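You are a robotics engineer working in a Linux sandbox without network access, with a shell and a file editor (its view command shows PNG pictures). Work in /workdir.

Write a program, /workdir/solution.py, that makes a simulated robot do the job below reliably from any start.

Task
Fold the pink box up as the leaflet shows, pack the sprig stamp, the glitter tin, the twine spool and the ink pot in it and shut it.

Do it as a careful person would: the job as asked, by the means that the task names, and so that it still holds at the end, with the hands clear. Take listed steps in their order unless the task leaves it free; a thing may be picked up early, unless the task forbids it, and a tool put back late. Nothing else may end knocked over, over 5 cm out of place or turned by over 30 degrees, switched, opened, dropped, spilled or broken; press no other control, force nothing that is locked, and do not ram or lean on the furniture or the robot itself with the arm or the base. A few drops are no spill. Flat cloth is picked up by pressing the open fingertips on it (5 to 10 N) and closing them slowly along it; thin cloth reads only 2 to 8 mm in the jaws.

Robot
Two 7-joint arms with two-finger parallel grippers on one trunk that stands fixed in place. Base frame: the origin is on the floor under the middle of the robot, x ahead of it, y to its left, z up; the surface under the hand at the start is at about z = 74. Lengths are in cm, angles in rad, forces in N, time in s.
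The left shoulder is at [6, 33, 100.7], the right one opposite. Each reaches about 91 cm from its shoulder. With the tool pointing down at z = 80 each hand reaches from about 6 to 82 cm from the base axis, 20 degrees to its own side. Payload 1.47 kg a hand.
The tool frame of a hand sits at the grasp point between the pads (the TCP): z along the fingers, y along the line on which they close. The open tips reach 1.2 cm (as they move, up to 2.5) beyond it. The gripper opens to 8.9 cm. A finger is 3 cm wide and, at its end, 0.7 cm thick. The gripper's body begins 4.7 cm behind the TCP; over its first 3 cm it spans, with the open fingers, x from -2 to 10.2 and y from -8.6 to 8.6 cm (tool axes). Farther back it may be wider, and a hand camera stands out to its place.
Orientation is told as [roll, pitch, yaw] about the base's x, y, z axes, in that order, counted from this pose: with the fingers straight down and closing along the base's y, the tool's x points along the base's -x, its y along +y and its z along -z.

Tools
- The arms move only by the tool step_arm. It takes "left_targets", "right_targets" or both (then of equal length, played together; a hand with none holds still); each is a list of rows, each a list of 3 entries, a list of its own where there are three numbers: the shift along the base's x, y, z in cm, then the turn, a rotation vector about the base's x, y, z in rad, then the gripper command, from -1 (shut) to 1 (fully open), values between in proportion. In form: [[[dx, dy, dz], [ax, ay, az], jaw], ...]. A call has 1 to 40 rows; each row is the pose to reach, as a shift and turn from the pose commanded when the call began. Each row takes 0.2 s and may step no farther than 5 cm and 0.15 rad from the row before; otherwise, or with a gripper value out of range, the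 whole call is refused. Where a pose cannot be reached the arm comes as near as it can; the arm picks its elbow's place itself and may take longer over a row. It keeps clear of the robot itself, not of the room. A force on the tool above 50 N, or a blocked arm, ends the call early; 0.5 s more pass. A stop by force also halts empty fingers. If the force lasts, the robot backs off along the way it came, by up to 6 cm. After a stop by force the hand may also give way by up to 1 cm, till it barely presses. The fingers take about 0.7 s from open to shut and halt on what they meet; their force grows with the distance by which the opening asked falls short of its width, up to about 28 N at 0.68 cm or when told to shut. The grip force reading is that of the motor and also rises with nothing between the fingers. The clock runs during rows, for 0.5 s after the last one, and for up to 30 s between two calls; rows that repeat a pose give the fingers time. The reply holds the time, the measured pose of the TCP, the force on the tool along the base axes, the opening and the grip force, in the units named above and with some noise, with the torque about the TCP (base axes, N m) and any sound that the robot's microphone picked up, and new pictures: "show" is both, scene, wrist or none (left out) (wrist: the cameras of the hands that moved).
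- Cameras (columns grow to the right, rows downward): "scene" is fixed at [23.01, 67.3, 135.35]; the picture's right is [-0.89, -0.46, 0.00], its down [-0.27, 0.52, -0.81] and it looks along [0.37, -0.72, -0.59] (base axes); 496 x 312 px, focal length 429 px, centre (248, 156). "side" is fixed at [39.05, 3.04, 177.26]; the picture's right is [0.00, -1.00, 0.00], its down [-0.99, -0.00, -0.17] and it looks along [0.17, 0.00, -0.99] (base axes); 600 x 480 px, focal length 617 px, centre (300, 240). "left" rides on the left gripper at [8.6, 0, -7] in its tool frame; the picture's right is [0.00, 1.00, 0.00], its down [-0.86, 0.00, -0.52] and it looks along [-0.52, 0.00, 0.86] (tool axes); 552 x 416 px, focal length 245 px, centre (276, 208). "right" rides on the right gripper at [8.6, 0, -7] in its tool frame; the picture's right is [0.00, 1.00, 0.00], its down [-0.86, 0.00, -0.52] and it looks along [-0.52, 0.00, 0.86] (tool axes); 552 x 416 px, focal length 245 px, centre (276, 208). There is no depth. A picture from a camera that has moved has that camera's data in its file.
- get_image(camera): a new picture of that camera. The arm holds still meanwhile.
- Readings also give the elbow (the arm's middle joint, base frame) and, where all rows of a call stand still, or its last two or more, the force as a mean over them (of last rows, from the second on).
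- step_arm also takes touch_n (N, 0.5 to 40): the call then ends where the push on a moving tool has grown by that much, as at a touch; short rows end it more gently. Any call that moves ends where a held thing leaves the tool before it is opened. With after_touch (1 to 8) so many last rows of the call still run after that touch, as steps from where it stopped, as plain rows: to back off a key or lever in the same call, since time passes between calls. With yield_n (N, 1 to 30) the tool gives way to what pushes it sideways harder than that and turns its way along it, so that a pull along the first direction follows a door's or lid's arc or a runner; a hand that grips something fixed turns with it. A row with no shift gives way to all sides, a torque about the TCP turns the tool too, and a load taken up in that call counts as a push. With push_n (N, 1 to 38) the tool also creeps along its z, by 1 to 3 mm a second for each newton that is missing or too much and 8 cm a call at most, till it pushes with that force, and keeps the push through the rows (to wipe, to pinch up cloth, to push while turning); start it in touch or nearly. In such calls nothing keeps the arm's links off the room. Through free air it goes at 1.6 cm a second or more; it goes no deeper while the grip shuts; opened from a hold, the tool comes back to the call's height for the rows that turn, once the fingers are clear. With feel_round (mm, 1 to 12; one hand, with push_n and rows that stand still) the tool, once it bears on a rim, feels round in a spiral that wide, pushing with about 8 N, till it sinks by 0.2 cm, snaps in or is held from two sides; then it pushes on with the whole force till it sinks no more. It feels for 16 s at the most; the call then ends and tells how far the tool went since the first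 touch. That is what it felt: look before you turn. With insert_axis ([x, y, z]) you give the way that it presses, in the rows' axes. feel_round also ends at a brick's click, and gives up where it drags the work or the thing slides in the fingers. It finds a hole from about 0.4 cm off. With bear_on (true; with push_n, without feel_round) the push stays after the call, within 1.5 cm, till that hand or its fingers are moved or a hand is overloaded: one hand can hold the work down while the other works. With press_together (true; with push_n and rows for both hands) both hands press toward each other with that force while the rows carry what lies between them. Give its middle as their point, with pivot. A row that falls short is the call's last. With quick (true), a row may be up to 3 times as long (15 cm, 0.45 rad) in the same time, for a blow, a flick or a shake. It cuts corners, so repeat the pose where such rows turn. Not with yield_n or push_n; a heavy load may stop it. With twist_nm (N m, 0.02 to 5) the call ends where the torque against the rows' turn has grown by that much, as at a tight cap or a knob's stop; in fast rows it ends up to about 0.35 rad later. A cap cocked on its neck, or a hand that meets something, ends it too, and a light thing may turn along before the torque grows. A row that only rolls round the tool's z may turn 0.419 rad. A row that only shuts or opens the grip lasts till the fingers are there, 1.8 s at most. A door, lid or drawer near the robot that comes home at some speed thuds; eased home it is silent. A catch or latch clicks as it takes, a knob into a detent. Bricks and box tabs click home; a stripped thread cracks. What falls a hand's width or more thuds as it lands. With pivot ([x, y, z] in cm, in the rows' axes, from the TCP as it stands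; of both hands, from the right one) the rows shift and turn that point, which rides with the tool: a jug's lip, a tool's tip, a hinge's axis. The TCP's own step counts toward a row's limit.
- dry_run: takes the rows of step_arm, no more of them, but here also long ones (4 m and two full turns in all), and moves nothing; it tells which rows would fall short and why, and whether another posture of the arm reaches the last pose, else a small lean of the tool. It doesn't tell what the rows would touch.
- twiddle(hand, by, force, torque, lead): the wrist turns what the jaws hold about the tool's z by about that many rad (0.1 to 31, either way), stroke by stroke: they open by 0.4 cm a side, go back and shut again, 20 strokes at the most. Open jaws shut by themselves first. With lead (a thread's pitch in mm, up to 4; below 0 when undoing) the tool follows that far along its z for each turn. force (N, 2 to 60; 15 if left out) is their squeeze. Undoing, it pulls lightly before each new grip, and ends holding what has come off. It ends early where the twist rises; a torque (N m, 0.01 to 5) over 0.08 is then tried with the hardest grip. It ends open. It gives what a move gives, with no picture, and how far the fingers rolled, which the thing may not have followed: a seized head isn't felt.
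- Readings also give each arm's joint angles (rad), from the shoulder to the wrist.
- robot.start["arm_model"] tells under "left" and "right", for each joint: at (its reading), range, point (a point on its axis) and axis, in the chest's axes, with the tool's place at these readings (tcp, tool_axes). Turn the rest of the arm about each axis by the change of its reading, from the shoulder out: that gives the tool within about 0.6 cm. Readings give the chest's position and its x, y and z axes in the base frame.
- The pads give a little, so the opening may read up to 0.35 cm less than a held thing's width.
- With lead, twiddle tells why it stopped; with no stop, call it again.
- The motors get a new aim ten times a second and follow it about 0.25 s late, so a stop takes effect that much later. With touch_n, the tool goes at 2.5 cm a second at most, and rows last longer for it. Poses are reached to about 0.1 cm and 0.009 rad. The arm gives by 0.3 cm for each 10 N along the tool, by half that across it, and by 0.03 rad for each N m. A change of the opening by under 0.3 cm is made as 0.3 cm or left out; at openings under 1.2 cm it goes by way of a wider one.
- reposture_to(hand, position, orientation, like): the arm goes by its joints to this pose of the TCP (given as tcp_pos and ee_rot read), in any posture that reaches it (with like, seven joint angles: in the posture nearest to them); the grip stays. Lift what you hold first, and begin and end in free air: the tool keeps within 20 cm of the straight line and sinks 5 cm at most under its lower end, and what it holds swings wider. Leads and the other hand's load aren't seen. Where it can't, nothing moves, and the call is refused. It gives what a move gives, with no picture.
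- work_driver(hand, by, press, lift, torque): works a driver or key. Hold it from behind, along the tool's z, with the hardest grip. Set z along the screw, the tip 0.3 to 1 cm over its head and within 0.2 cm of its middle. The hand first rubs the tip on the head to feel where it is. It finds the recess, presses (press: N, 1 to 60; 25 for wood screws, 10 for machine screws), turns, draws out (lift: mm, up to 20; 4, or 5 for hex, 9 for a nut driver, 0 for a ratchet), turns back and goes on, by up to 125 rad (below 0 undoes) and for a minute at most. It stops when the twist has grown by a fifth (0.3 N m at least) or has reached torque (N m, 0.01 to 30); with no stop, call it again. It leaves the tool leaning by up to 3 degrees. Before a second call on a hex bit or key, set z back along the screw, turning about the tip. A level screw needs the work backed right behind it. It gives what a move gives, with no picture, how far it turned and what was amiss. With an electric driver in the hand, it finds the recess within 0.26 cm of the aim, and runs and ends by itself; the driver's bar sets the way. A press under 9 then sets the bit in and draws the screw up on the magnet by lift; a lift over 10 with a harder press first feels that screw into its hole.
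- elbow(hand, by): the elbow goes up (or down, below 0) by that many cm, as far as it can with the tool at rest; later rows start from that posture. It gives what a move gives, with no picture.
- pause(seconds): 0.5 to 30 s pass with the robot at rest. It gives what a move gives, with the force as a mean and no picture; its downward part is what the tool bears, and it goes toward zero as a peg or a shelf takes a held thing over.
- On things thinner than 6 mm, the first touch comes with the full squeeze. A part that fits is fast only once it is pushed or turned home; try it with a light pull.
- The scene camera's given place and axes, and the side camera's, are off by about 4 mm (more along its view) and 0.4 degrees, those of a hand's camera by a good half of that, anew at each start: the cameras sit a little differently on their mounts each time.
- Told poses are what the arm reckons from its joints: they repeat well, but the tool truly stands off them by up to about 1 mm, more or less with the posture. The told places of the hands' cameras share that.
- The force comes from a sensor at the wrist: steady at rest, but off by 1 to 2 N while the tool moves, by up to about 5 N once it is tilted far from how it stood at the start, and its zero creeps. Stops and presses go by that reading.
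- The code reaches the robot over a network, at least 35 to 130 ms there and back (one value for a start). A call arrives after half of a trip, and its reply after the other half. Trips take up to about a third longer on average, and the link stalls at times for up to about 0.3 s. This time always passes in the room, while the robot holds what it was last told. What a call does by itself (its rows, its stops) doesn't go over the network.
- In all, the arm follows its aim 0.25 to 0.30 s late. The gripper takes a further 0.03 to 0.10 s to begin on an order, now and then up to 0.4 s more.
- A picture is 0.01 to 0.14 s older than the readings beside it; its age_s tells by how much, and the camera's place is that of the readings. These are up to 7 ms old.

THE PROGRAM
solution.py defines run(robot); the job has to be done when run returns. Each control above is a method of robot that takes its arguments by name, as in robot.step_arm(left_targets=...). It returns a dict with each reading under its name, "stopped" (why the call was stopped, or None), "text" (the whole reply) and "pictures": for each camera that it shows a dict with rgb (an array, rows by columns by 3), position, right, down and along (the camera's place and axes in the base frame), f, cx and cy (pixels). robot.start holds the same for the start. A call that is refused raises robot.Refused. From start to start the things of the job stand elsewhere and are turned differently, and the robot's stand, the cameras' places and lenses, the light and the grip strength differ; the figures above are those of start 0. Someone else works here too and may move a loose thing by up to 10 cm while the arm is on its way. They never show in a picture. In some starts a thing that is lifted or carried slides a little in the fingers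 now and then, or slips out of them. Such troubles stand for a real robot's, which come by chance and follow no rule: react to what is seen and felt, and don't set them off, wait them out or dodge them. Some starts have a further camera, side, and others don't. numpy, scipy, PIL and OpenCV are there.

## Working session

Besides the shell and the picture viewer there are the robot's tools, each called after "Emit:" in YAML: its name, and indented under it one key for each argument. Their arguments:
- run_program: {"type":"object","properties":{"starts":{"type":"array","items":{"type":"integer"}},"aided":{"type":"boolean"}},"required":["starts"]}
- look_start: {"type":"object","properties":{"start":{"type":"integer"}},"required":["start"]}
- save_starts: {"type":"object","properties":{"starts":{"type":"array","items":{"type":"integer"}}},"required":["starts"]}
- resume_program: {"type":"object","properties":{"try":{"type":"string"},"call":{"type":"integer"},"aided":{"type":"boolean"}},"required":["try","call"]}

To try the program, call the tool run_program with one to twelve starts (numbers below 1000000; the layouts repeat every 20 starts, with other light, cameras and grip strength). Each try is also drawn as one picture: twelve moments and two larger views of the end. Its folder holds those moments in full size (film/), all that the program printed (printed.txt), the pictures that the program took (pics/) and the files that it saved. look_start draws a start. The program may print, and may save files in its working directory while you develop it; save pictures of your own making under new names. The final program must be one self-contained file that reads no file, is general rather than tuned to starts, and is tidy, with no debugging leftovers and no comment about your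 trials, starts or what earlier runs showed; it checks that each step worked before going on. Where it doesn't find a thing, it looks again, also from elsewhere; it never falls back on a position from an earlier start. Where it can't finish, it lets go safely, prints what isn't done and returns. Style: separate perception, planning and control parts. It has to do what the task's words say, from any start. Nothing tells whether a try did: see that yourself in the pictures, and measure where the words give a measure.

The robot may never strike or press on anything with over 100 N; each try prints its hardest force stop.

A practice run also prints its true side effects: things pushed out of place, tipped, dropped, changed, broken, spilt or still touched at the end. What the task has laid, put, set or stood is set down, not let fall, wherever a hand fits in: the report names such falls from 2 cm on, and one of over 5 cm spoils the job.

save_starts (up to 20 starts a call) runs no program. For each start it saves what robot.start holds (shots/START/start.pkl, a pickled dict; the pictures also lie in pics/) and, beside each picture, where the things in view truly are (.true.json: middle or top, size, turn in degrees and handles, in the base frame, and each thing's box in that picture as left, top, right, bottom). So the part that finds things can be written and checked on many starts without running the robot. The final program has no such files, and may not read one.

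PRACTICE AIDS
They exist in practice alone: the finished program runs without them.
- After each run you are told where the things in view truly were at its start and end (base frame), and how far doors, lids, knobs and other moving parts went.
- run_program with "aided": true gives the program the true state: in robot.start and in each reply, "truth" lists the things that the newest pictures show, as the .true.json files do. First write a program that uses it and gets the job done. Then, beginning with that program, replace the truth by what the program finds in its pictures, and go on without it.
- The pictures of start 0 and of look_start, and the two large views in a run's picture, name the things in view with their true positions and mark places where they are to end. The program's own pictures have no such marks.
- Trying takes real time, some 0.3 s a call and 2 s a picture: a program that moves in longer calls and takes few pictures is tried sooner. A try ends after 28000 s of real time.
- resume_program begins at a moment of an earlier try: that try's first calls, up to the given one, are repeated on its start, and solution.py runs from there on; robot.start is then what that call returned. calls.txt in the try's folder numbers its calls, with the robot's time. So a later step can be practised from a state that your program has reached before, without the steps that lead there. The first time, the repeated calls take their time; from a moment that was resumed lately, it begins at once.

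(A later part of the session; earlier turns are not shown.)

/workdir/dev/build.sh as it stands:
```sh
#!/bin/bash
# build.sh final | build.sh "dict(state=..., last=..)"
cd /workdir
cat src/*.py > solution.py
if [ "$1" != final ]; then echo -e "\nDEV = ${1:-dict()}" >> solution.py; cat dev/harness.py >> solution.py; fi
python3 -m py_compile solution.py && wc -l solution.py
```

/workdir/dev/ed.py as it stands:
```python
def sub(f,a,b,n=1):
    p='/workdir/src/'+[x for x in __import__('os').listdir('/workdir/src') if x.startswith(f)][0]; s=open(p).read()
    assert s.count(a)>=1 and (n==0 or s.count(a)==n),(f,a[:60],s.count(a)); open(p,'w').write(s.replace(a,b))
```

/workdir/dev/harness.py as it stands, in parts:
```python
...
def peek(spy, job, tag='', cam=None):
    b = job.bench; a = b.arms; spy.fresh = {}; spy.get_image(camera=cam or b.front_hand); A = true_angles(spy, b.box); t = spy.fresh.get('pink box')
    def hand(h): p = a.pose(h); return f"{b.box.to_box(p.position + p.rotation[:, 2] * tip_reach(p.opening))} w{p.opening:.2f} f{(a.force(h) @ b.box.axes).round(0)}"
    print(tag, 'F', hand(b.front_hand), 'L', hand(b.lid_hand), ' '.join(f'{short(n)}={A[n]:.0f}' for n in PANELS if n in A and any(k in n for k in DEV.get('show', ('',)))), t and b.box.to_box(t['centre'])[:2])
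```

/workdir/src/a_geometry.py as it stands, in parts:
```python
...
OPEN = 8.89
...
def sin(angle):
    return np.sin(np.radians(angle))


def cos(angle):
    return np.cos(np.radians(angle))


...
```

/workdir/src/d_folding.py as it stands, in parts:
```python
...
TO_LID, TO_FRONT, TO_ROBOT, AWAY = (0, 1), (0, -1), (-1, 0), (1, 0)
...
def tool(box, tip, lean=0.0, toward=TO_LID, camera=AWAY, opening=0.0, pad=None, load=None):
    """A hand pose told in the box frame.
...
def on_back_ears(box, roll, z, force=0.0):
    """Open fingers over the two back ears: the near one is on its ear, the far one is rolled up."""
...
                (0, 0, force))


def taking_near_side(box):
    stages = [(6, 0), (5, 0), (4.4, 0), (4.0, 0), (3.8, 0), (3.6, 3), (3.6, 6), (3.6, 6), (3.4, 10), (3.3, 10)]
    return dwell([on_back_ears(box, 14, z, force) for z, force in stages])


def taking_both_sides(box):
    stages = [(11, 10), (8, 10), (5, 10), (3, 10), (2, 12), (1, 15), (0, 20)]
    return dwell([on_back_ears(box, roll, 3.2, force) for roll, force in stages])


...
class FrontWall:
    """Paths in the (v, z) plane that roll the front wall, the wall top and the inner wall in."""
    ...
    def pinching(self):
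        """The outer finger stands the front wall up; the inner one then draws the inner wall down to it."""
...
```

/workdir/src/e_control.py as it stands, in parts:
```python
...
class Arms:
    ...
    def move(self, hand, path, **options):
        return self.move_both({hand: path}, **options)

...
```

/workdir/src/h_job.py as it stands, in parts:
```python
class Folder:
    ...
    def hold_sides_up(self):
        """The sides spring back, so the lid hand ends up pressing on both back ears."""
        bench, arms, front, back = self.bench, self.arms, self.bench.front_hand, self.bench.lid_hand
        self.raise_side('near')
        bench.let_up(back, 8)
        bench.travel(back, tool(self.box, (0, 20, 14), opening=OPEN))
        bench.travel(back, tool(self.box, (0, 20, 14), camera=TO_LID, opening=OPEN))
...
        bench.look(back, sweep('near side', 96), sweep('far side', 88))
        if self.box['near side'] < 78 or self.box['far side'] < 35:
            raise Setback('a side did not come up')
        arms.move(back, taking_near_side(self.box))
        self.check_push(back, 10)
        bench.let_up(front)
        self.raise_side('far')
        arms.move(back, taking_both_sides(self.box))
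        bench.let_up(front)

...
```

```bash
cd /workdir
cat > /tmp/e5.py <<'E'
exec(open('/workdir/dev/ed.py').read())
sub('d', '''    return tool(box, (-5.15 + 0.7 * cos(roll), 7.82, z + 0.7 * sin(roll)), roll, (1, 0), TO_LID, OPEN, (1, 0),
''', '''    return tool(box, (-4.8 + 0.7 * cos(roll), 7.82, z + 0.7 * sin(roll)), roll, (1, 0), TO_LID, 8.2, (1, 0),
''')
sub('d', "on_back_ears(box, 12, z, force)", "on_back_ears(box, 14, z, force)")
sub('d', "stages = [(8, 10), (5, 10), (3, 10)", "stages = [(11, 10), (8, 10), (5, 10), (3, 10)")
sub('h', "on_back_ears(self.box, 12, 8)", "on_back_ears(self.box, 14, 8)")
E
python3 /tmp/e5.py; cat > dev/x.py <<'E'
path = FrontWall(bench.box).pinching()
for a, b in ((0, 4), (4, 8), (8, 13), (13, 17), (17, 19), (19, 21), (21, 23), (23, 26), (26, 30), (30, 34), (34, 42)):
    arms.move(F, path[a:b]); peek(spy, job, f'r{b}', L)
E
dev/build.sh "dict(state='/workdir/runs/065_start3/v043.pkl', snippet='/workdir/dev/x.py', loud=True, show=('front wall','top','inner','front ear'))"
```

```text
2208 solution.py
```

Emit:
resume_program:
  try: "065_start3"
  call: 252
  aided: true

```text
start 3: the program ran to its end; ended at 558 s after 23 calls; force stops 0; side effects: kit box front is still touched; kit box inner is still touched; kit box right back ear is still touched; kit box left back ear is still touched; picture: runs/069_start3/film.png
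truly, at the start (base frame, cm): pink box middle [48.9, 0.7, 74.1], turned 9.0 degrees; sprig stamp middle [74.0, -37.1, 75.1], turned 151.0 degrees; pink box inside top [48.8, 0.9, 74.3], turned 9.0 degrees; glitter tin middle [68.0, 3.6, 75.0], turned -170.0 degrees; twine spool middle [54.7, -28.9, 75.0], turned -58.0 degrees; ink pot middle [71.4, 31.8, 75.0], turned 12.0 degrees; pink box back wall middle [47.2, 11.0, 74.1], turned to -0.0 degrees (shut 90.0, open 0.0); pink box lid middle [45.6, 20.8, 74.1], turned to 0.0 degrees (shut 90.0, open 0.0); pink box left back ear middle [36.5, 9.2, 74.1], turned to 0.0 degrees (shut 90.0, open 0.0); pink box left lid wing middle [35.8, 19.5, 74.1], turned to 0.0 degrees (shut 90.0, open 0.0); pink box right back ear middle [58.0, 12.7, 74.1], turned to 0.0 degrees (shut 90.0, open 0.0); pink box right lid wing middle [55.4, 22.6, 74.1], turned to 0.0 degrees (shut 90.0, open 0.0); pink box left side middle [38.1, -1.0, 74.1], turned to 0.0 degrees (shut 90.0, open 0.0); pink box lid flap middle [44.1, 30.1, 74.1], turned to 0.0 degrees (shut 90.0, open 0.0); pink box right side middle [59.6, 2.4, 74.1], turned to 0.0 degrees (shut 90.0, open 0.0); pink box left front ear middle [39.8, -11.6, 74.1], turned to -0.0 degrees (shut 90.0, open 0.0)
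truly, at the end (base frame, cm): pink box middle [54.2, -3.5, 74.1], turned 2.0 degrees; sprig stamp middle [74.0, -37.1, 75.1], turned 151.0 degrees; pink box inside top [54.2, -3.3, 74.3], turned 2.0 degrees; glitter tin middle [43.9, 41.0, 75.0], turned -170.0 degrees; twine spool middle [54.3, -33.8, 75.0], turned -57.0 degrees; ink pot middle [65.8, 42.3, 75.1], turned 12.0 degrees; pink box right front ear middle [60.1, -11.2, 76.3], turned to 89.6 degrees (shut 90.0, open 0.0); pink box back wall middle [53.9, 6.9, 74.2], turned to 0.0 degrees (shut 90.0, open 0.0); pink box wall top middle [54.4, -11.4, 78.7], turned to 76.3 degrees (shut 90.0, open 0.0); pink box inner wall middle [54.4, -10.6, 76.7], turned to 93.0 degrees (shut 90.0, open 0.0); pink box front wall middle [54.4, -11.7, 76.4], turned to 88.8 degrees (shut 90.0, open 0.0); pink box left back ear middle [47.9, 4.1, 76.3], turned to 91.6 degrees (shut 90.0, open 0.0); pink box right back ear middle [60.0, 4.7, 76.3], turned to 86.0 degrees (shut 90.0, open 0.0); pink box right side middle [62.8, -3.3, 76.4], turned to 91.7 degrees (shut 90.0, open 0.0); pink box left front ear middle [48.7, -11.5, 76.3], turned to 89.6 degrees (shut 90.0, open 0.0); pink box left side middle [45.6, -3.8, 76.4], turned to 91.8 degrees (shut 90.0, open 0.0)
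truly, parts that move: pink box back wall turns from 90 (shut) to 0 (open) degrees: -0 at the start, -0 to 0.6 on the way, 0 at the end; pink box lid turns from 90 (shut) to 0 (open) degrees: 0 at the start, 0 to 0 on the way, -0 at the end; pink box left back ear turns from 90 (shut) to 0 (open) degrees: 0 at the start, 0 to 152.9 on the way, 91.6 at the end; pink box left lid wing turns from 90 (shut) to 0 (open) degrees: 0 at the start, 0 to 0.1 on the way, 0.1 at the end; pink box right back ear turns from 90 (shut) to 0 (open) degrees: 0 at the start, 0 to 149.5 on the way, 86 at the end; pink box right lid wing turns from 90 (shut) to 0 (open) degrees: 0 at the start, 0 to 0.1 on the way, 0.1 at the end; pink box left side turns from 90 (shut) to 0 (open) degrees: 0 at the start, 0 to 92.1 on the way, 91.8 at the end; pink box lid flap turns from 90 (shut) to 0 (open) degrees: 0 at the start, 0 to 0 on the way, 0 at the end
r4 F [ 4.44 -8.79  3.94] w8.35 f[ 0. -1. -0.] L [-0.29  7.86  2.55] w8.89 f[ 1. -0. 12.] front_wall=50 wall_top=58 inner_wall=34 Ffe=89 Nfe=89 [-0.1   0.22]
r8 F [ 4.47 -6.46  4.62] w7.35 f[-1. -2. -1.] L [-0.29  7.91  2.54] w8.89 f[ 0.  0. 12.] front_wall=59 wall_top=58 inner_wall=34 Ffe=89 Nfe=89 [-0.1   0.22]
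r13 F [ 4.5  -5.61  4.77] w6.20 f[ 0. -3. -0.] L [-0.29  7.88  2.54] w8.89 f[ 0. -0. 11.] front_wall=81 wall_top=58 inner_wall=34 Ffe=89 Nfe=89 [-0.1   0.22]
r17 F [ 4.46 -6.39  4.36] w4.35 f[-0. -2. -0.] L [-0.29  7.86  2.53] w8.89 f[ 1. -1. 11.] front_wall=83 wall_top=61 inner_wall=34 Ffe=90 Nfe=90 [-0.1   0.22]
r19 F [ 4.44 -6.58  3.43] w3.88 f[-0. -2.  1.] L [-0.3   7.86  2.53] w8.89 f[ 1. -1. 11.] front_wall=81 wall_top=76 inner_wall=39 Ffe=90 Nfe=90 [-0.1   0.22]
r21 F [ 4.49 -6.67  3.09] w3.45 f[-1. -2.  2.] L [-0.3   7.87  2.53] w8.89 f[ 1. -1. 11.] front_wall=83 wall_top=81 inner_wall=43 Ffe=90 Nfe=90 [-0.1   0.22]
   [265] stopped in row 2 (right hand): the held thing left the tool; the commanded pose is now the measured one
r23 F [ 4.46 -6.92  2.1 ] w2.73 f[-1.  2.  2.] L [-0.25  7.85  2.55] w8.89 f[-0. -0. 14.] front_wall=87 wall_top=83 inner_wall=64 Ffe=90 Nfe=90 [-0.1   0.22]
r26 F [ 4.47 -7.09  1.95] w2.15 f[-2.  3.  3.] L [-0.23  7.85  2.54] w8.89 f[ 0. -0. 14.] front_wall=88 wall_top=83 inner_wall=73 Ffe=90 Nfe=90 [-0.1   0.22]
r30 F [ 4.52 -7.27  1.62] w1.95 f[-1.  2.  2.] L [-0.24  7.85  2.52] w8.89 f[ 0. -1. 13.] front_wall=88 wall_top=85 inner_wall=77 Ffe=90 Nfe=90 [-0.11  0.12]
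r34 F [ 4.51 -7.3   1.6 ] w1.88 f[-0.  3.  2.] L [-0.23  7.84  2.51] w8.89 f[ 0. -1. 13.] front_wall=88 wall_top=85 inner_wall=78 Ffe=90 Nfe=90 [-0.11  0.12]
r42 F [ 4.49 -7.45  1.62] w1.55 f[-1.  4.  1.] L [-0.23  7.83  2.51] w8.89 f[ 1. -1. 13.] front_wall=89 wall_top=76 inner_wall=93 Ffe=90 Nfe=90 [-0.11  0.12]
```

```bash
cd /workdir; wc -l src/*; cat dev/build.sh
```

```text
   241 src/a_geometry.py
   385 src/b_perception.py
   195 src/c_planning.py
   385 src/d_folding.py
   162 src/e_control.py
   124 src/f_bench.py
   136 src/g_items.py
   463 src/h_job.py
  2091 total
#!/bin/bash
# build.sh final | build.sh "dict(state=..., last=..)"
cd /workdir
cat src/*.py > solution.py
if [ "$1" != final ]; then echo -e "\nDEV = ${1:-dict()}" >> solution.py; cat dev/harness.py >> solution.py; fi
python3 -m py_compile solution.py && wc -l solution.py
```

```bash
cd /workdir; cat src/h_job.py
```

```text
class Folder:
    """The steps of the leaflet. Each looks at the box first, so that it can be taken up again."""
    SIDE_STATES = [sweep(name + ' side', 96) for name in SIDES]
    CHAIN_STATES = [chain(wall, curl, curl) for wall in range(0, 91, 10) for curl in range(0, 91, 9)]
    TRAY = {**chain(90, 90, 90), 'near side': 90.0, 'far side': 90.0}

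    def __init__(self, bench, carrier):
        self.bench, self.arms, self.carrier = bench, bench.arms, carrier

    @property
    def box(self):
        return self.bench.box

    def square_up(self, *choices, place=work_place):
        """Surveys the table, clears the work zone, and slides the box to its place unless it lies there."""
        bench = self.bench
        for slack in (1.0, 1.0, 1.5, 2.0, 2.5):
            bench.survey(*choices)
            goal = place(self.box, bench.room)
            if not bench.packed and place is work_place:
                self.carrier.clear_for(goal)
            if all(abs(goal[name] - self.box[name]) < limit * slack
                   for name, limit in (('x', 0.8), ('y', 2.0), ('yaw', 3.0))):
                return
            if slack > 2:
                raise Setback('the box does not follow the fingers')
            if self.box['front wall'] > 80:
                self.slide_tray(goal)
            else:
                self.slide_blank(goal)
            bench.box = goal

    def slide_blank(self, goal):
        bench = self.bench
        spots = {bench.front_hand: (-2.0, TO_LID), bench.lid_hand: (19.0, TO_FRONT)}
        for hand, spot in spots.items():
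            bench.travel(hand, dragging(self.box, goal, *spot)[0])
        bench.look(bench.front_hand, drift=1.0)
        self.arms.move_both({hand: dragging(self.box, goal, *spot) for hand, spot in spots.items()})
        self.arms.move_both({hand: easing_off(self.arms.pose(hand), 8) for hand in HANDS})

    def grip_front_wall(self):
        bench, hand = self.bench, self.bench.front_hand
        bench.travel(hand, on_front_wall(self.box, 4, 12))
        bench.look(hand)
        self.arms.move(hand, [on_front_wall(self.box, opening, z) for opening, z in (
            (3, 8), (3, 6), (3, 4), (3, 1.8), (1.6, 1.8), (1.6, 1.8))] + [on_front_wall(self.box, 0.25)] * 4)
        if not 0.6 < self.arms.pose(hand).opening < 1.5:
            raise Setback('the fingers did not close on the front wall')

    def free_front_wall(self):
        self.arms.move(self.bench.front_hand, [on_front_wall(self.box, 3)] * 3 + [on_front_wall(self.box, 3, 9)])

    def slide_tray(self, goal):
        self.grip_front_wall()
        self.arms.move(self.bench.front_hand,
                       dwell([on_front_wall(stage, 0.25) for stage in slide_stages(self.box, goal)]))
        self.bench.box = goal
        self.free_front_wall()

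    def prepare(self):
        self.square_up()
        self.bench.calibrate()

    def hold_base(self, hand, v, force):
        how = {'lean': 35, 'toward': TO_FRONT if v > 0 else TO_LID}
        self.bench.travel(hand, tool(self.box, (0, v, 8), **how))
        self.bench.look(hand)
        self.arms.move(hand, pressing(self.box, (0, v), CARD, force, **how))
        self.check_push(hand, force)

    def check_push(self, hand, force):
        if self.arms.strain(hand)[2] < 0.45 * force:
            raise Setback(f'the {hand} hand found nothing to press on')

    def lift_edge(self, hand, leaf, top, squeeze, curl):
        self.arms.glide({hand: leaf.beside(9.0, 4.0)})
        self.arms.move(hand, leaf.landing())
        floor = self.arms.pose(hand).position[2] - leaf.pad(0, 0).position[2]
        self.arms.move(hand, leaf.lifting(np.clip(floor, -0.15, 0.2), top, squeeze, curl))

    def overfold(self, hand, leaf, angle, seconds):
        """Card springs back to about six tenths of the angle at which it was held."""
        self.arms.move(hand, leaf.beside(9.0) + leaf.folding(angle))
        if seconds:
            self.arms.wait(seconds)
        self.arms.move(hand, leaf.leaving(angle))

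    def fold_ears(self):
        bench = self.bench
        self.square_up(*(sweep(f'{side} {end} ear') for side in SIDES for end in ('front', 'back')))
        for end, worker, holder, v in (('front', bench.front_hand, bench.lid_hand, 7),
                                       ('back', bench.lid_hand, bench.front_hand, -7)):
            self.hold_base(holder, v, 20)
            for side in SIDES:
                self.fold_ear(worker, side, end)
            bench.travel(worker, tool(self.box, (0, -3 * v, 14), opening=OPEN))
            bench.let_up(holder)
            bench.travel(holder, tool(self.box, (0, 3 * v, 14), opening=OPEN))

    def fold_ear(self, hand, side, end):
        name, angle = f'{side} {end} ear', 152.0
        for attempt in range(5):
            self.bench.travel(hand, ear_leaf(self.box, side, end).viewpoint())
            self.bench.look(hand, sweep(name))
            if self.box[name] > 82 - 2 * attempt:
                return
            leaf = ear_leaf(self.box, side, end)
            if self.box[name] < 15:
                self.lift_edge(hand, leaf, 35, 0.4 + 0.15 * attempt, -0.2)
                self.arms.move(hand, leaf.beside(3.0, 0.4))
            elif self.box[name] > 70:
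                angle = min(angle + 8, 166)
            self.overfold(hand, leaf, angle, 12)
            self.bench.expect({name: 90.0})
        raise Setback(f'the {name} does not stand')

    def raise_side(self, name):
        bench, hand = self.bench, self.bench.front_hand
        bench.travel(hand, Side(self.box, name).viewpoint())
        bench.look(hand, sweep(name + ' side', 88))
        side = Side(self.box, name)
        self.arms.move(hand, side.raising())
        bench.expect({name + ' side': 90.0})
        return side

    def crease_sides(self):
        for name in SIDES:
            if self.box[name + ' side'] < 40:
                side = self.raise_side(name)
                self.arms.wait(8)
                self.arms.move(self.bench.front_hand, side.leaving())
                self.bench.expect({name + ' side': 53.0})

    def look_at_front_wall(self):
        self.bench.travel(self.bench.front_hand, FrontWall(self.box).viewpoint())
        self.bench.look(self.bench.front_hand, *self.SIDE_STATES, self.CHAIN_STATES, drift=0.3)
        return FrontWall(self.box)

    def loosen_front_wall(self):
        """Gets the inner wall's edge off the table, which takes a firm hold on the base."""
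        arms, hand = self.arms, self.bench.front_hand
        for attempt in range(6):
            wall = self.look_at_front_wall()
            if wall.edge_height > 2.8:
                return
            self.lift_edge(hand, wall.leaf, 40, 0.45 + 0.15 * (attempt % 3), 0.5)
            arms.wait(1)
            arms.move(hand, wall.coaxing_up())
            arms.wait(4)
            arms.move(hand, wall.coaxing_off())
            self.bench.expect(chain(25, 10, 2))
        raise Setback('the front wall does not come off the table')

    def hold_sides_up(self):
        """The sides spring back, so the lid hand ends up pressing on both back ears."""
        bench, arms, front, back = self.bench, self.arms, self.bench.front_hand, self.bench.lid_hand
        self.raise_side('near')
        bench.let_up(back, 8)
        bench.travel(back, tool(self.box, (0, 20, 14), opening=OPEN))
        bench.travel(back, tool(self.box, (0, 20, 14), camera=TO_LID, opening=OPEN))
        bench.travel(back, on_back_ears(self.box, 14, 8))
        bench.look(back, sweep('near side', 96), sweep('far side', 88))
        if self.box['near side'] < 78 or self.box['far side'] < 35:
            raise Setback('a side did not come up')
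        arms.move(back, taking_near_side(self.box))
        self.check_push(back, 10)
        bench.let_up(front)
        self.raise_side('far')
        arms.move(back, taking_both_sides(self.box))
        bench.let_up(front)

    def roll_front_wall(self):
        """Pushes the front wall over until its inner wall stays curled toward the tray."""
        arms, hand = self.arms, self.bench.front_hand
        for _ in range(4):
            wall = self.look_at_front_wall()
            if not self.sides_stand():
                raise Setback('a side has got away')
            if wall.curl > 75:
                return
            arms.move(hand, wall.rolling())
            arms.wait(10)
            arms.move(hand, wall.rolling_off())
            self.bench.expect(chain(51, 45, 50))
        raise Setback('the inner wall does not curl over')

    def pinch_front_wall(self):
        """The pinch traps the front ears, which frees the lid hand."""
        bench, arms = self.bench, self.arms
        arms.move(bench.front_hand, FrontWall(self.box).pinching())
        if not 0.7 < arms.pose(bench.front_hand).opening < 1.4:
            raise Setback('the fingers did not close on the front wall')
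        bench.expect(self.TRAY)
        bench.let_up(bench.lid_hand, 8)

    def lock_tabs(self):
        """Presses on the wall top. The pinch is eased meanwhile, so that the tabs can sink into their slots."""
        bench, arms, front, back = self.bench, self.arms, self.bench.front_hand, self.bench.lid_hand
        wall, arms.sounds = FrontWall(self.box), ''
        aside = shifted(wall.locking()[0], self.box.axes @ (0, 22, 2))
        bench.travel(back, shifted(arms.aim[back], self.box.axes @ (0, 10, 2)))
        bench.travel(back, aside)
        arms.move(back, wall.locking())
        for opening in (1.4, 0.6, 1.4, 0.6, 1.4):
            arms.bear_down(back, 38)
            arms.move(front, [wall.astride(opening)] * 4)
            if opening > 1 and self.tabs_clicked():
                break
        arms.bear_down(back, 36)
        arms.move(front, [wall.astride(3)] * 3 + [wall.astride(3, 9)])
        if not self.tabs_clicked():
            arms.move(front, wall.helping_to_lock())
            bench.let_up(front, 5)
        bench.let_up(back, 5)
        arms.glide({back: [aside]})
        bench.rest(back)

    def tabs_clicked(self):
        return self.arms.sounds.count('click') >= 2

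    def sides_stand(self):
        return min(self.box[name + ' side'] for name in SIDES) > 74

    def tray_stands(self):
        wall = self.look_at_front_wall()
        return self.sides_stand() and self.box['front wall'] > 68 and sum(wall.angles) > 205

    def close_tray(self):
        self.square_up(*self.SIDE_STATES, self.CHAIN_STATES)
        if self.box['front wall'] < 65 or not self.tray_stands():
            self.hold_base(self.bench.lid_hand, 6, 25)
            self.crease_sides()
            self.loosen_front_wall()
            self.hold_sides_up()
            self.roll_front_wall()
            self.pinch_front_wall()
            self.lock_tabs()
            if not self.tray_stands():
                raise Setback('the inner wall has sprung out')
        self.bench.expect(self.TRAY)

    def float_lid(self):
        """Rocking the tray toward the lid sets the back crease a little, so that the lid floats."""
        bench, hand = self.bench, self.bench.front_hand
        for top in (38, 42, 46, None):
            if self.box['back wall'] > 6:
                return
            if top is None:
                raise Setback('the lid does not float')
            self.grip_front_wall()
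            rocks = list(np.linspace(0, top, 11))
            self.arms.move(hand, dwell([on_front_wall(self.box, 0.25, rock=rock) for rock in rocks]))
            self.arms.wait(4)
            self.arms.move(hand, dwell([on_front_wall(self.box, 0.25, rock=rock) for rock in reversed(rocks)]))
            self.free_front_wall()
            bench.expect({'back wall': 9.0})
            bench.survey(sweep('back wall', 24))

    def fold_lid_leaves(self):
        targets = {'far wing': (161.0, 12, 88), 'near wing': (161.0, 12, 88), 'flap': (114.0, 0, 47)}
        self.square_up(sweep('back wall', 24), *map(sweep, targets))
        self.float_lid()
        for name, target in targets.items():
            self.fold_lid_leaf(name, *target)

    def fold_lid_leaf(self, name, angle, seconds, enough):
        """One hand gets under the leaf; the other presses the lid flat, which pries the leaf up."""
        bench, arms, front, back = self.bench, self.arms, self.bench.front_hand, self.bench.lid_hand
        bench.travel(front, tool(self.box, (0, 18, 6), 35))
        floating, flat = self.box['back wall'], self.box[name] < 47
        if flat:
            bench.travel(back, prying(self.box, name)[0][0])
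            bench.look(back, sweep('back wall', 24))
            arms.move(back, dwell(prying(self.box, name)[0], 1))
        arms.move(front, pressing(self.box, (0, 18), CARD, 25, gaps=(3.5, 2.5, 1.8, 1.2, 0.7, 0.3), lean=35))
        bench.expect({'back wall': 0.0, 'base': floating})
        try:
            self.check_push(front, 25)
            if flat:
                _, up, out = prying(self.box, name)
                arms.move(back, dwell(up, 12))
                arms.move(back, out)
                bench.expect({name: 45.0})
            for attempt in range(4):
                bench.travel(back, lid_leaf(self.box, name).viewpoint())
                bench.look(back, sweep(name), sweep('base', 24), drift=0.25)
                if self.box[name] > enough - attempt:
                    break
                if self.box[name] < 15 or attempt == 3:
                    raise Setback(f'the {name} does not come up')
                self.overfold(back, lid_leaf(self.box, name), angle + 3 * attempt, seconds)
                bench.expect({name: (0.58 if seconds else 0.48) * angle})
        finally:
            bench.expect({'back wall': floating, 'base': 0.0})
        bench.let_up(front, 5)

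    def raise_back_wall(self):
        bench, arms, hand = self.bench, self.arms, self.bench.lid_hand
        self.square_up(sweep('back wall', 88), place=packing_place)
        if self.box['back wall'] < 34:
            self.grip_front_wall()
            bench.travel(hand, wedge(self.box, (0, 34, 9)))
            arms.move(hand, [wedge(self.box, (0, v, 0.9)) for v in (34, 26.4)]
                      + dwell([under_lid(self.box, angle) for angle in range(6, 102, 5)]))
            arms.wait(12)
            arms.move(hand, [under_lid(self.box, angle) for angle in range(93, 36, -8)] + [under_lid(self.box, 37, 22)])
            self.free_front_wall()
            bench.expect({'back wall': 45.0})
            bench.survey(sweep('back wall', 88))
        if self.box['back wall'] < 34:
            raise Setback('the back wall does not stay up')


class Closer:
    """Shuts the lid: one hand guides the back wall and the lid, the other tucks the flap in."""

    def __init__(self, bench, folder):
        self.bench, self.arms, self.folder = bench, bench.arms, folder
        self.tuck, self.tries = 98.0, 0
        self.states = [{'back wall': float(back), 'lid': float(lid)}
                       for back in range(32, 97, 8) for lid in range(0, 97, 8)]

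    def lid_slope(self):
        return 180 - self.bench.box['back wall'] - self.bench.box['lid']

    def is_shut(self):
        """Judged from above first, and then from close beside the box."""
        bench, hand = self.bench, self.bench.front_hand
        bench.survey(self.states, sweep('flap'))
        if self.lid_slope() > 25:
            return False
        bench.expect({'back wall': 87.0, 'lid': 93.0, 'flap': 85.0})
        bench.travel(hand, Pose(bench.box.origin + (-6, 0, 15), orientation(15 * HANDS[hand]), OPEN))
        bench.look(hand, sweep('lid', 96, 64), sweep('back wall', 96, 72), sweep('flap'))
        bench.rest(hand)
        return bench.box['back wall'] > 78 and self.lid_slope() < 5

    def shut(self):
        if self.tries and self.is_shut():
            return
        self.tries += 1
        self.folder.square_up(self.states, sweep('flap'), place=packing_place)
        self.bring_lid_over()
        self.tuck_flap()
        self.press_home()
        self.arms.wait(5)
        if not self.is_shut():
            self.tuck += 3
            raise Setback('the lid has not stayed shut')

    def bring_lid_over(self):
        bench, arms, front, back = self.bench, self.arms, self.bench.front_hand, self.bench.lid_hand
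        bench.travel(front, tool(bench.box, (0, -8, 11), 42))
        bench.look(front, self.states)
        plan = Closing(bench.box)
        arms.move(front, plan.holding(26))
        self.folder.check_push(front, 26)
        bench.travel(back, plan.behind_lid(30, 0, 22))
        arms.move(back, plan.swinging())
        held = arms.pose(front)._replace(opening=0.0)
        arms.move(front, [held] + [plan.guard(v, z) for v, z in (
            (-7.2, 5.5), (-7.2, 5.8), (-8.6, 5.7), (-9.2, 4.2), (-9.2, 2.7))])
        arms.move(back, dwell([plan.cap(slope) for slope in (35, 30, 25, 21, 19)]))
        arms.move(front, dwell([plan.guard(v, 2.7) for v in (-8.9, -8.6, -8.4)]))
        arms.move(front, [plan.guard(-11, 2.7), plan.on_flap(19, 35, 8), plan.on_flap(19, 0, 6)])
        bench.expect({'back wall': 90.0, 'lid': 71.0})

    def tuck_flap(self):
        bench, front, back = self.bench, self.bench.front_hand, self.bench.lid_hand
        bench.look(front, sweep('lid', 88, 48), sweep('flap'), drift=0.1)
        if abs(bench.box['back wall'] + bench.box['lid'] - 161) > 9:
            raise Setback('the lid has not come down')
        plan = Closing(bench.box)
        stages = [(19, flap, 25) for flap in (15, 30, 38, 45, 52, 60, 68, 76, 84, 90, 94, self.tuck, self.tuck)]
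        stages += [(17, self.tuck, 28), (15, self.tuck, 31), (13, self.tuck - 1, 34), (11, self.tuck - 2, 34)]
        forces = [np.interp(flap, (45, 100), (0, 8)) + (slope < 19) for slope, flap, _ in stages]
        self.arms.move_both({
            front: dwell([plan.on_flap(slope, flap, lean=lean, force=force)
                          for (slope, flap, lean), force in zip(stages, forces)]),
            back: dwell([plan.cap(slope, force=0.8 * force) for (slope, _, _), force in zip(stages, forces)])})
        pose = self.arms.aim[front]
        self.arms.move_both({front: [shifted(pose, bench.box.axes @ shift) for shift in (
            (0, -1.5, 0.2), (0, -4, 0.5), (0, -8, 4))], back: [plan.cap(11)] * 3})
        bench.expect({'back wall': 87.0, 'lid': 83.0, 'flap': 90.0})

    def press_home(self):
        bench, arms, back = self.bench, self.arms, self.bench.lid_hand
        bench.look(bench.front_hand, sweep('lid', 88, 48), sweep('flap'), drift=0.1)
        if bench.box['flap'] < 55:
            raise Setback('the flap has not gone in')
        plan = Closing(bench.box)
        arms.move(back, dwell([plan.cap(slope) for slope in (9, 7, 5, 3, 1.5, 0, -1.5)]))
        arms.wait(8)
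        pose = arms.aim[back]
        arms.move(back, [shifted(pose, bench.box.axes @ shift) for shift in ((0, 0.5, 0.3), (0, 0.5, 0.3), (0, 1, 10))])
        bench.expect({'back wall': 88.0, 'lid': 92.0})


# ======================================================================================
# The job
# ======================================================================================

class Job:
    def __init__(self, robot):
        self.setbacks = (Setback, robot.Refused)
        self.bench = Bench(robot)
        self.carrier = Carrier(self.bench)
        self.folder = Folder(self.bench, self.carrier)
        self.closer = Closer(self.bench, self.folder)

    def steps(self):
        """Each step with the number of attempts that it gets."""
        return [('lay the blank square', self.folder.prepare, 8),
                ('fold the ears up', self.folder.fold_ears, 4),
                ('raise the sides and roll the front wall in', self.folder.close_tray, 4),
                ('fold the wings and the flap up', self.folder.fold_lid_leaves, 5),
                ('raise the back wall', self.folder.raise_back_wall, 4),
                ('pack the items', self.carrier.pack, 10),
                ('shut the lid', self.closer.shut, 4)]

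    def withdraw(self):
        """Lets go of everything and draws each low hand back along its fingers."""
        arms = self.bench.arms
        for _ in range(2):
            try:
                self.carrier.let_go()
                paths = {}
                for hand in HANDS:
                    pose = arms.pose(hand)
                    if 0.3 < pose.opening < 3:
                        pose = pose._replace(opening=3.0)
                    back = -pose.rotation[:, 2] * 9 * (pose.position[2] < TABLE_Z + 25)
                    paths[hand] = [pose] * 3 + [shifted(pose, back * share) for share in (0.1, 0.4, 0.7, 1)]
                arms.move_both(paths)
                self.bench.rest(*HANDS)
                return
            except self.setbacks as trouble:
                print(f'While drawing back: {trouble}')

    def attempt(self, title, step, attempts):
        for _ in range(attempts):
            try:
                step()
                return True
            except self.setbacks as trouble:
                print(f'Could not {title} yet: {trouble}')
                self.withdraw()
        return False

    def run(self):
        steps = self.steps()
        for index, step in enumerate(steps):
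            if not self.attempt(*step):
                print('Not done: ' + '; '.join(title for title, _, _ in steps[index:]))
                return
        print('The box is folded, packed and shut.')


def run(robot):
    Job(robot).run()
```

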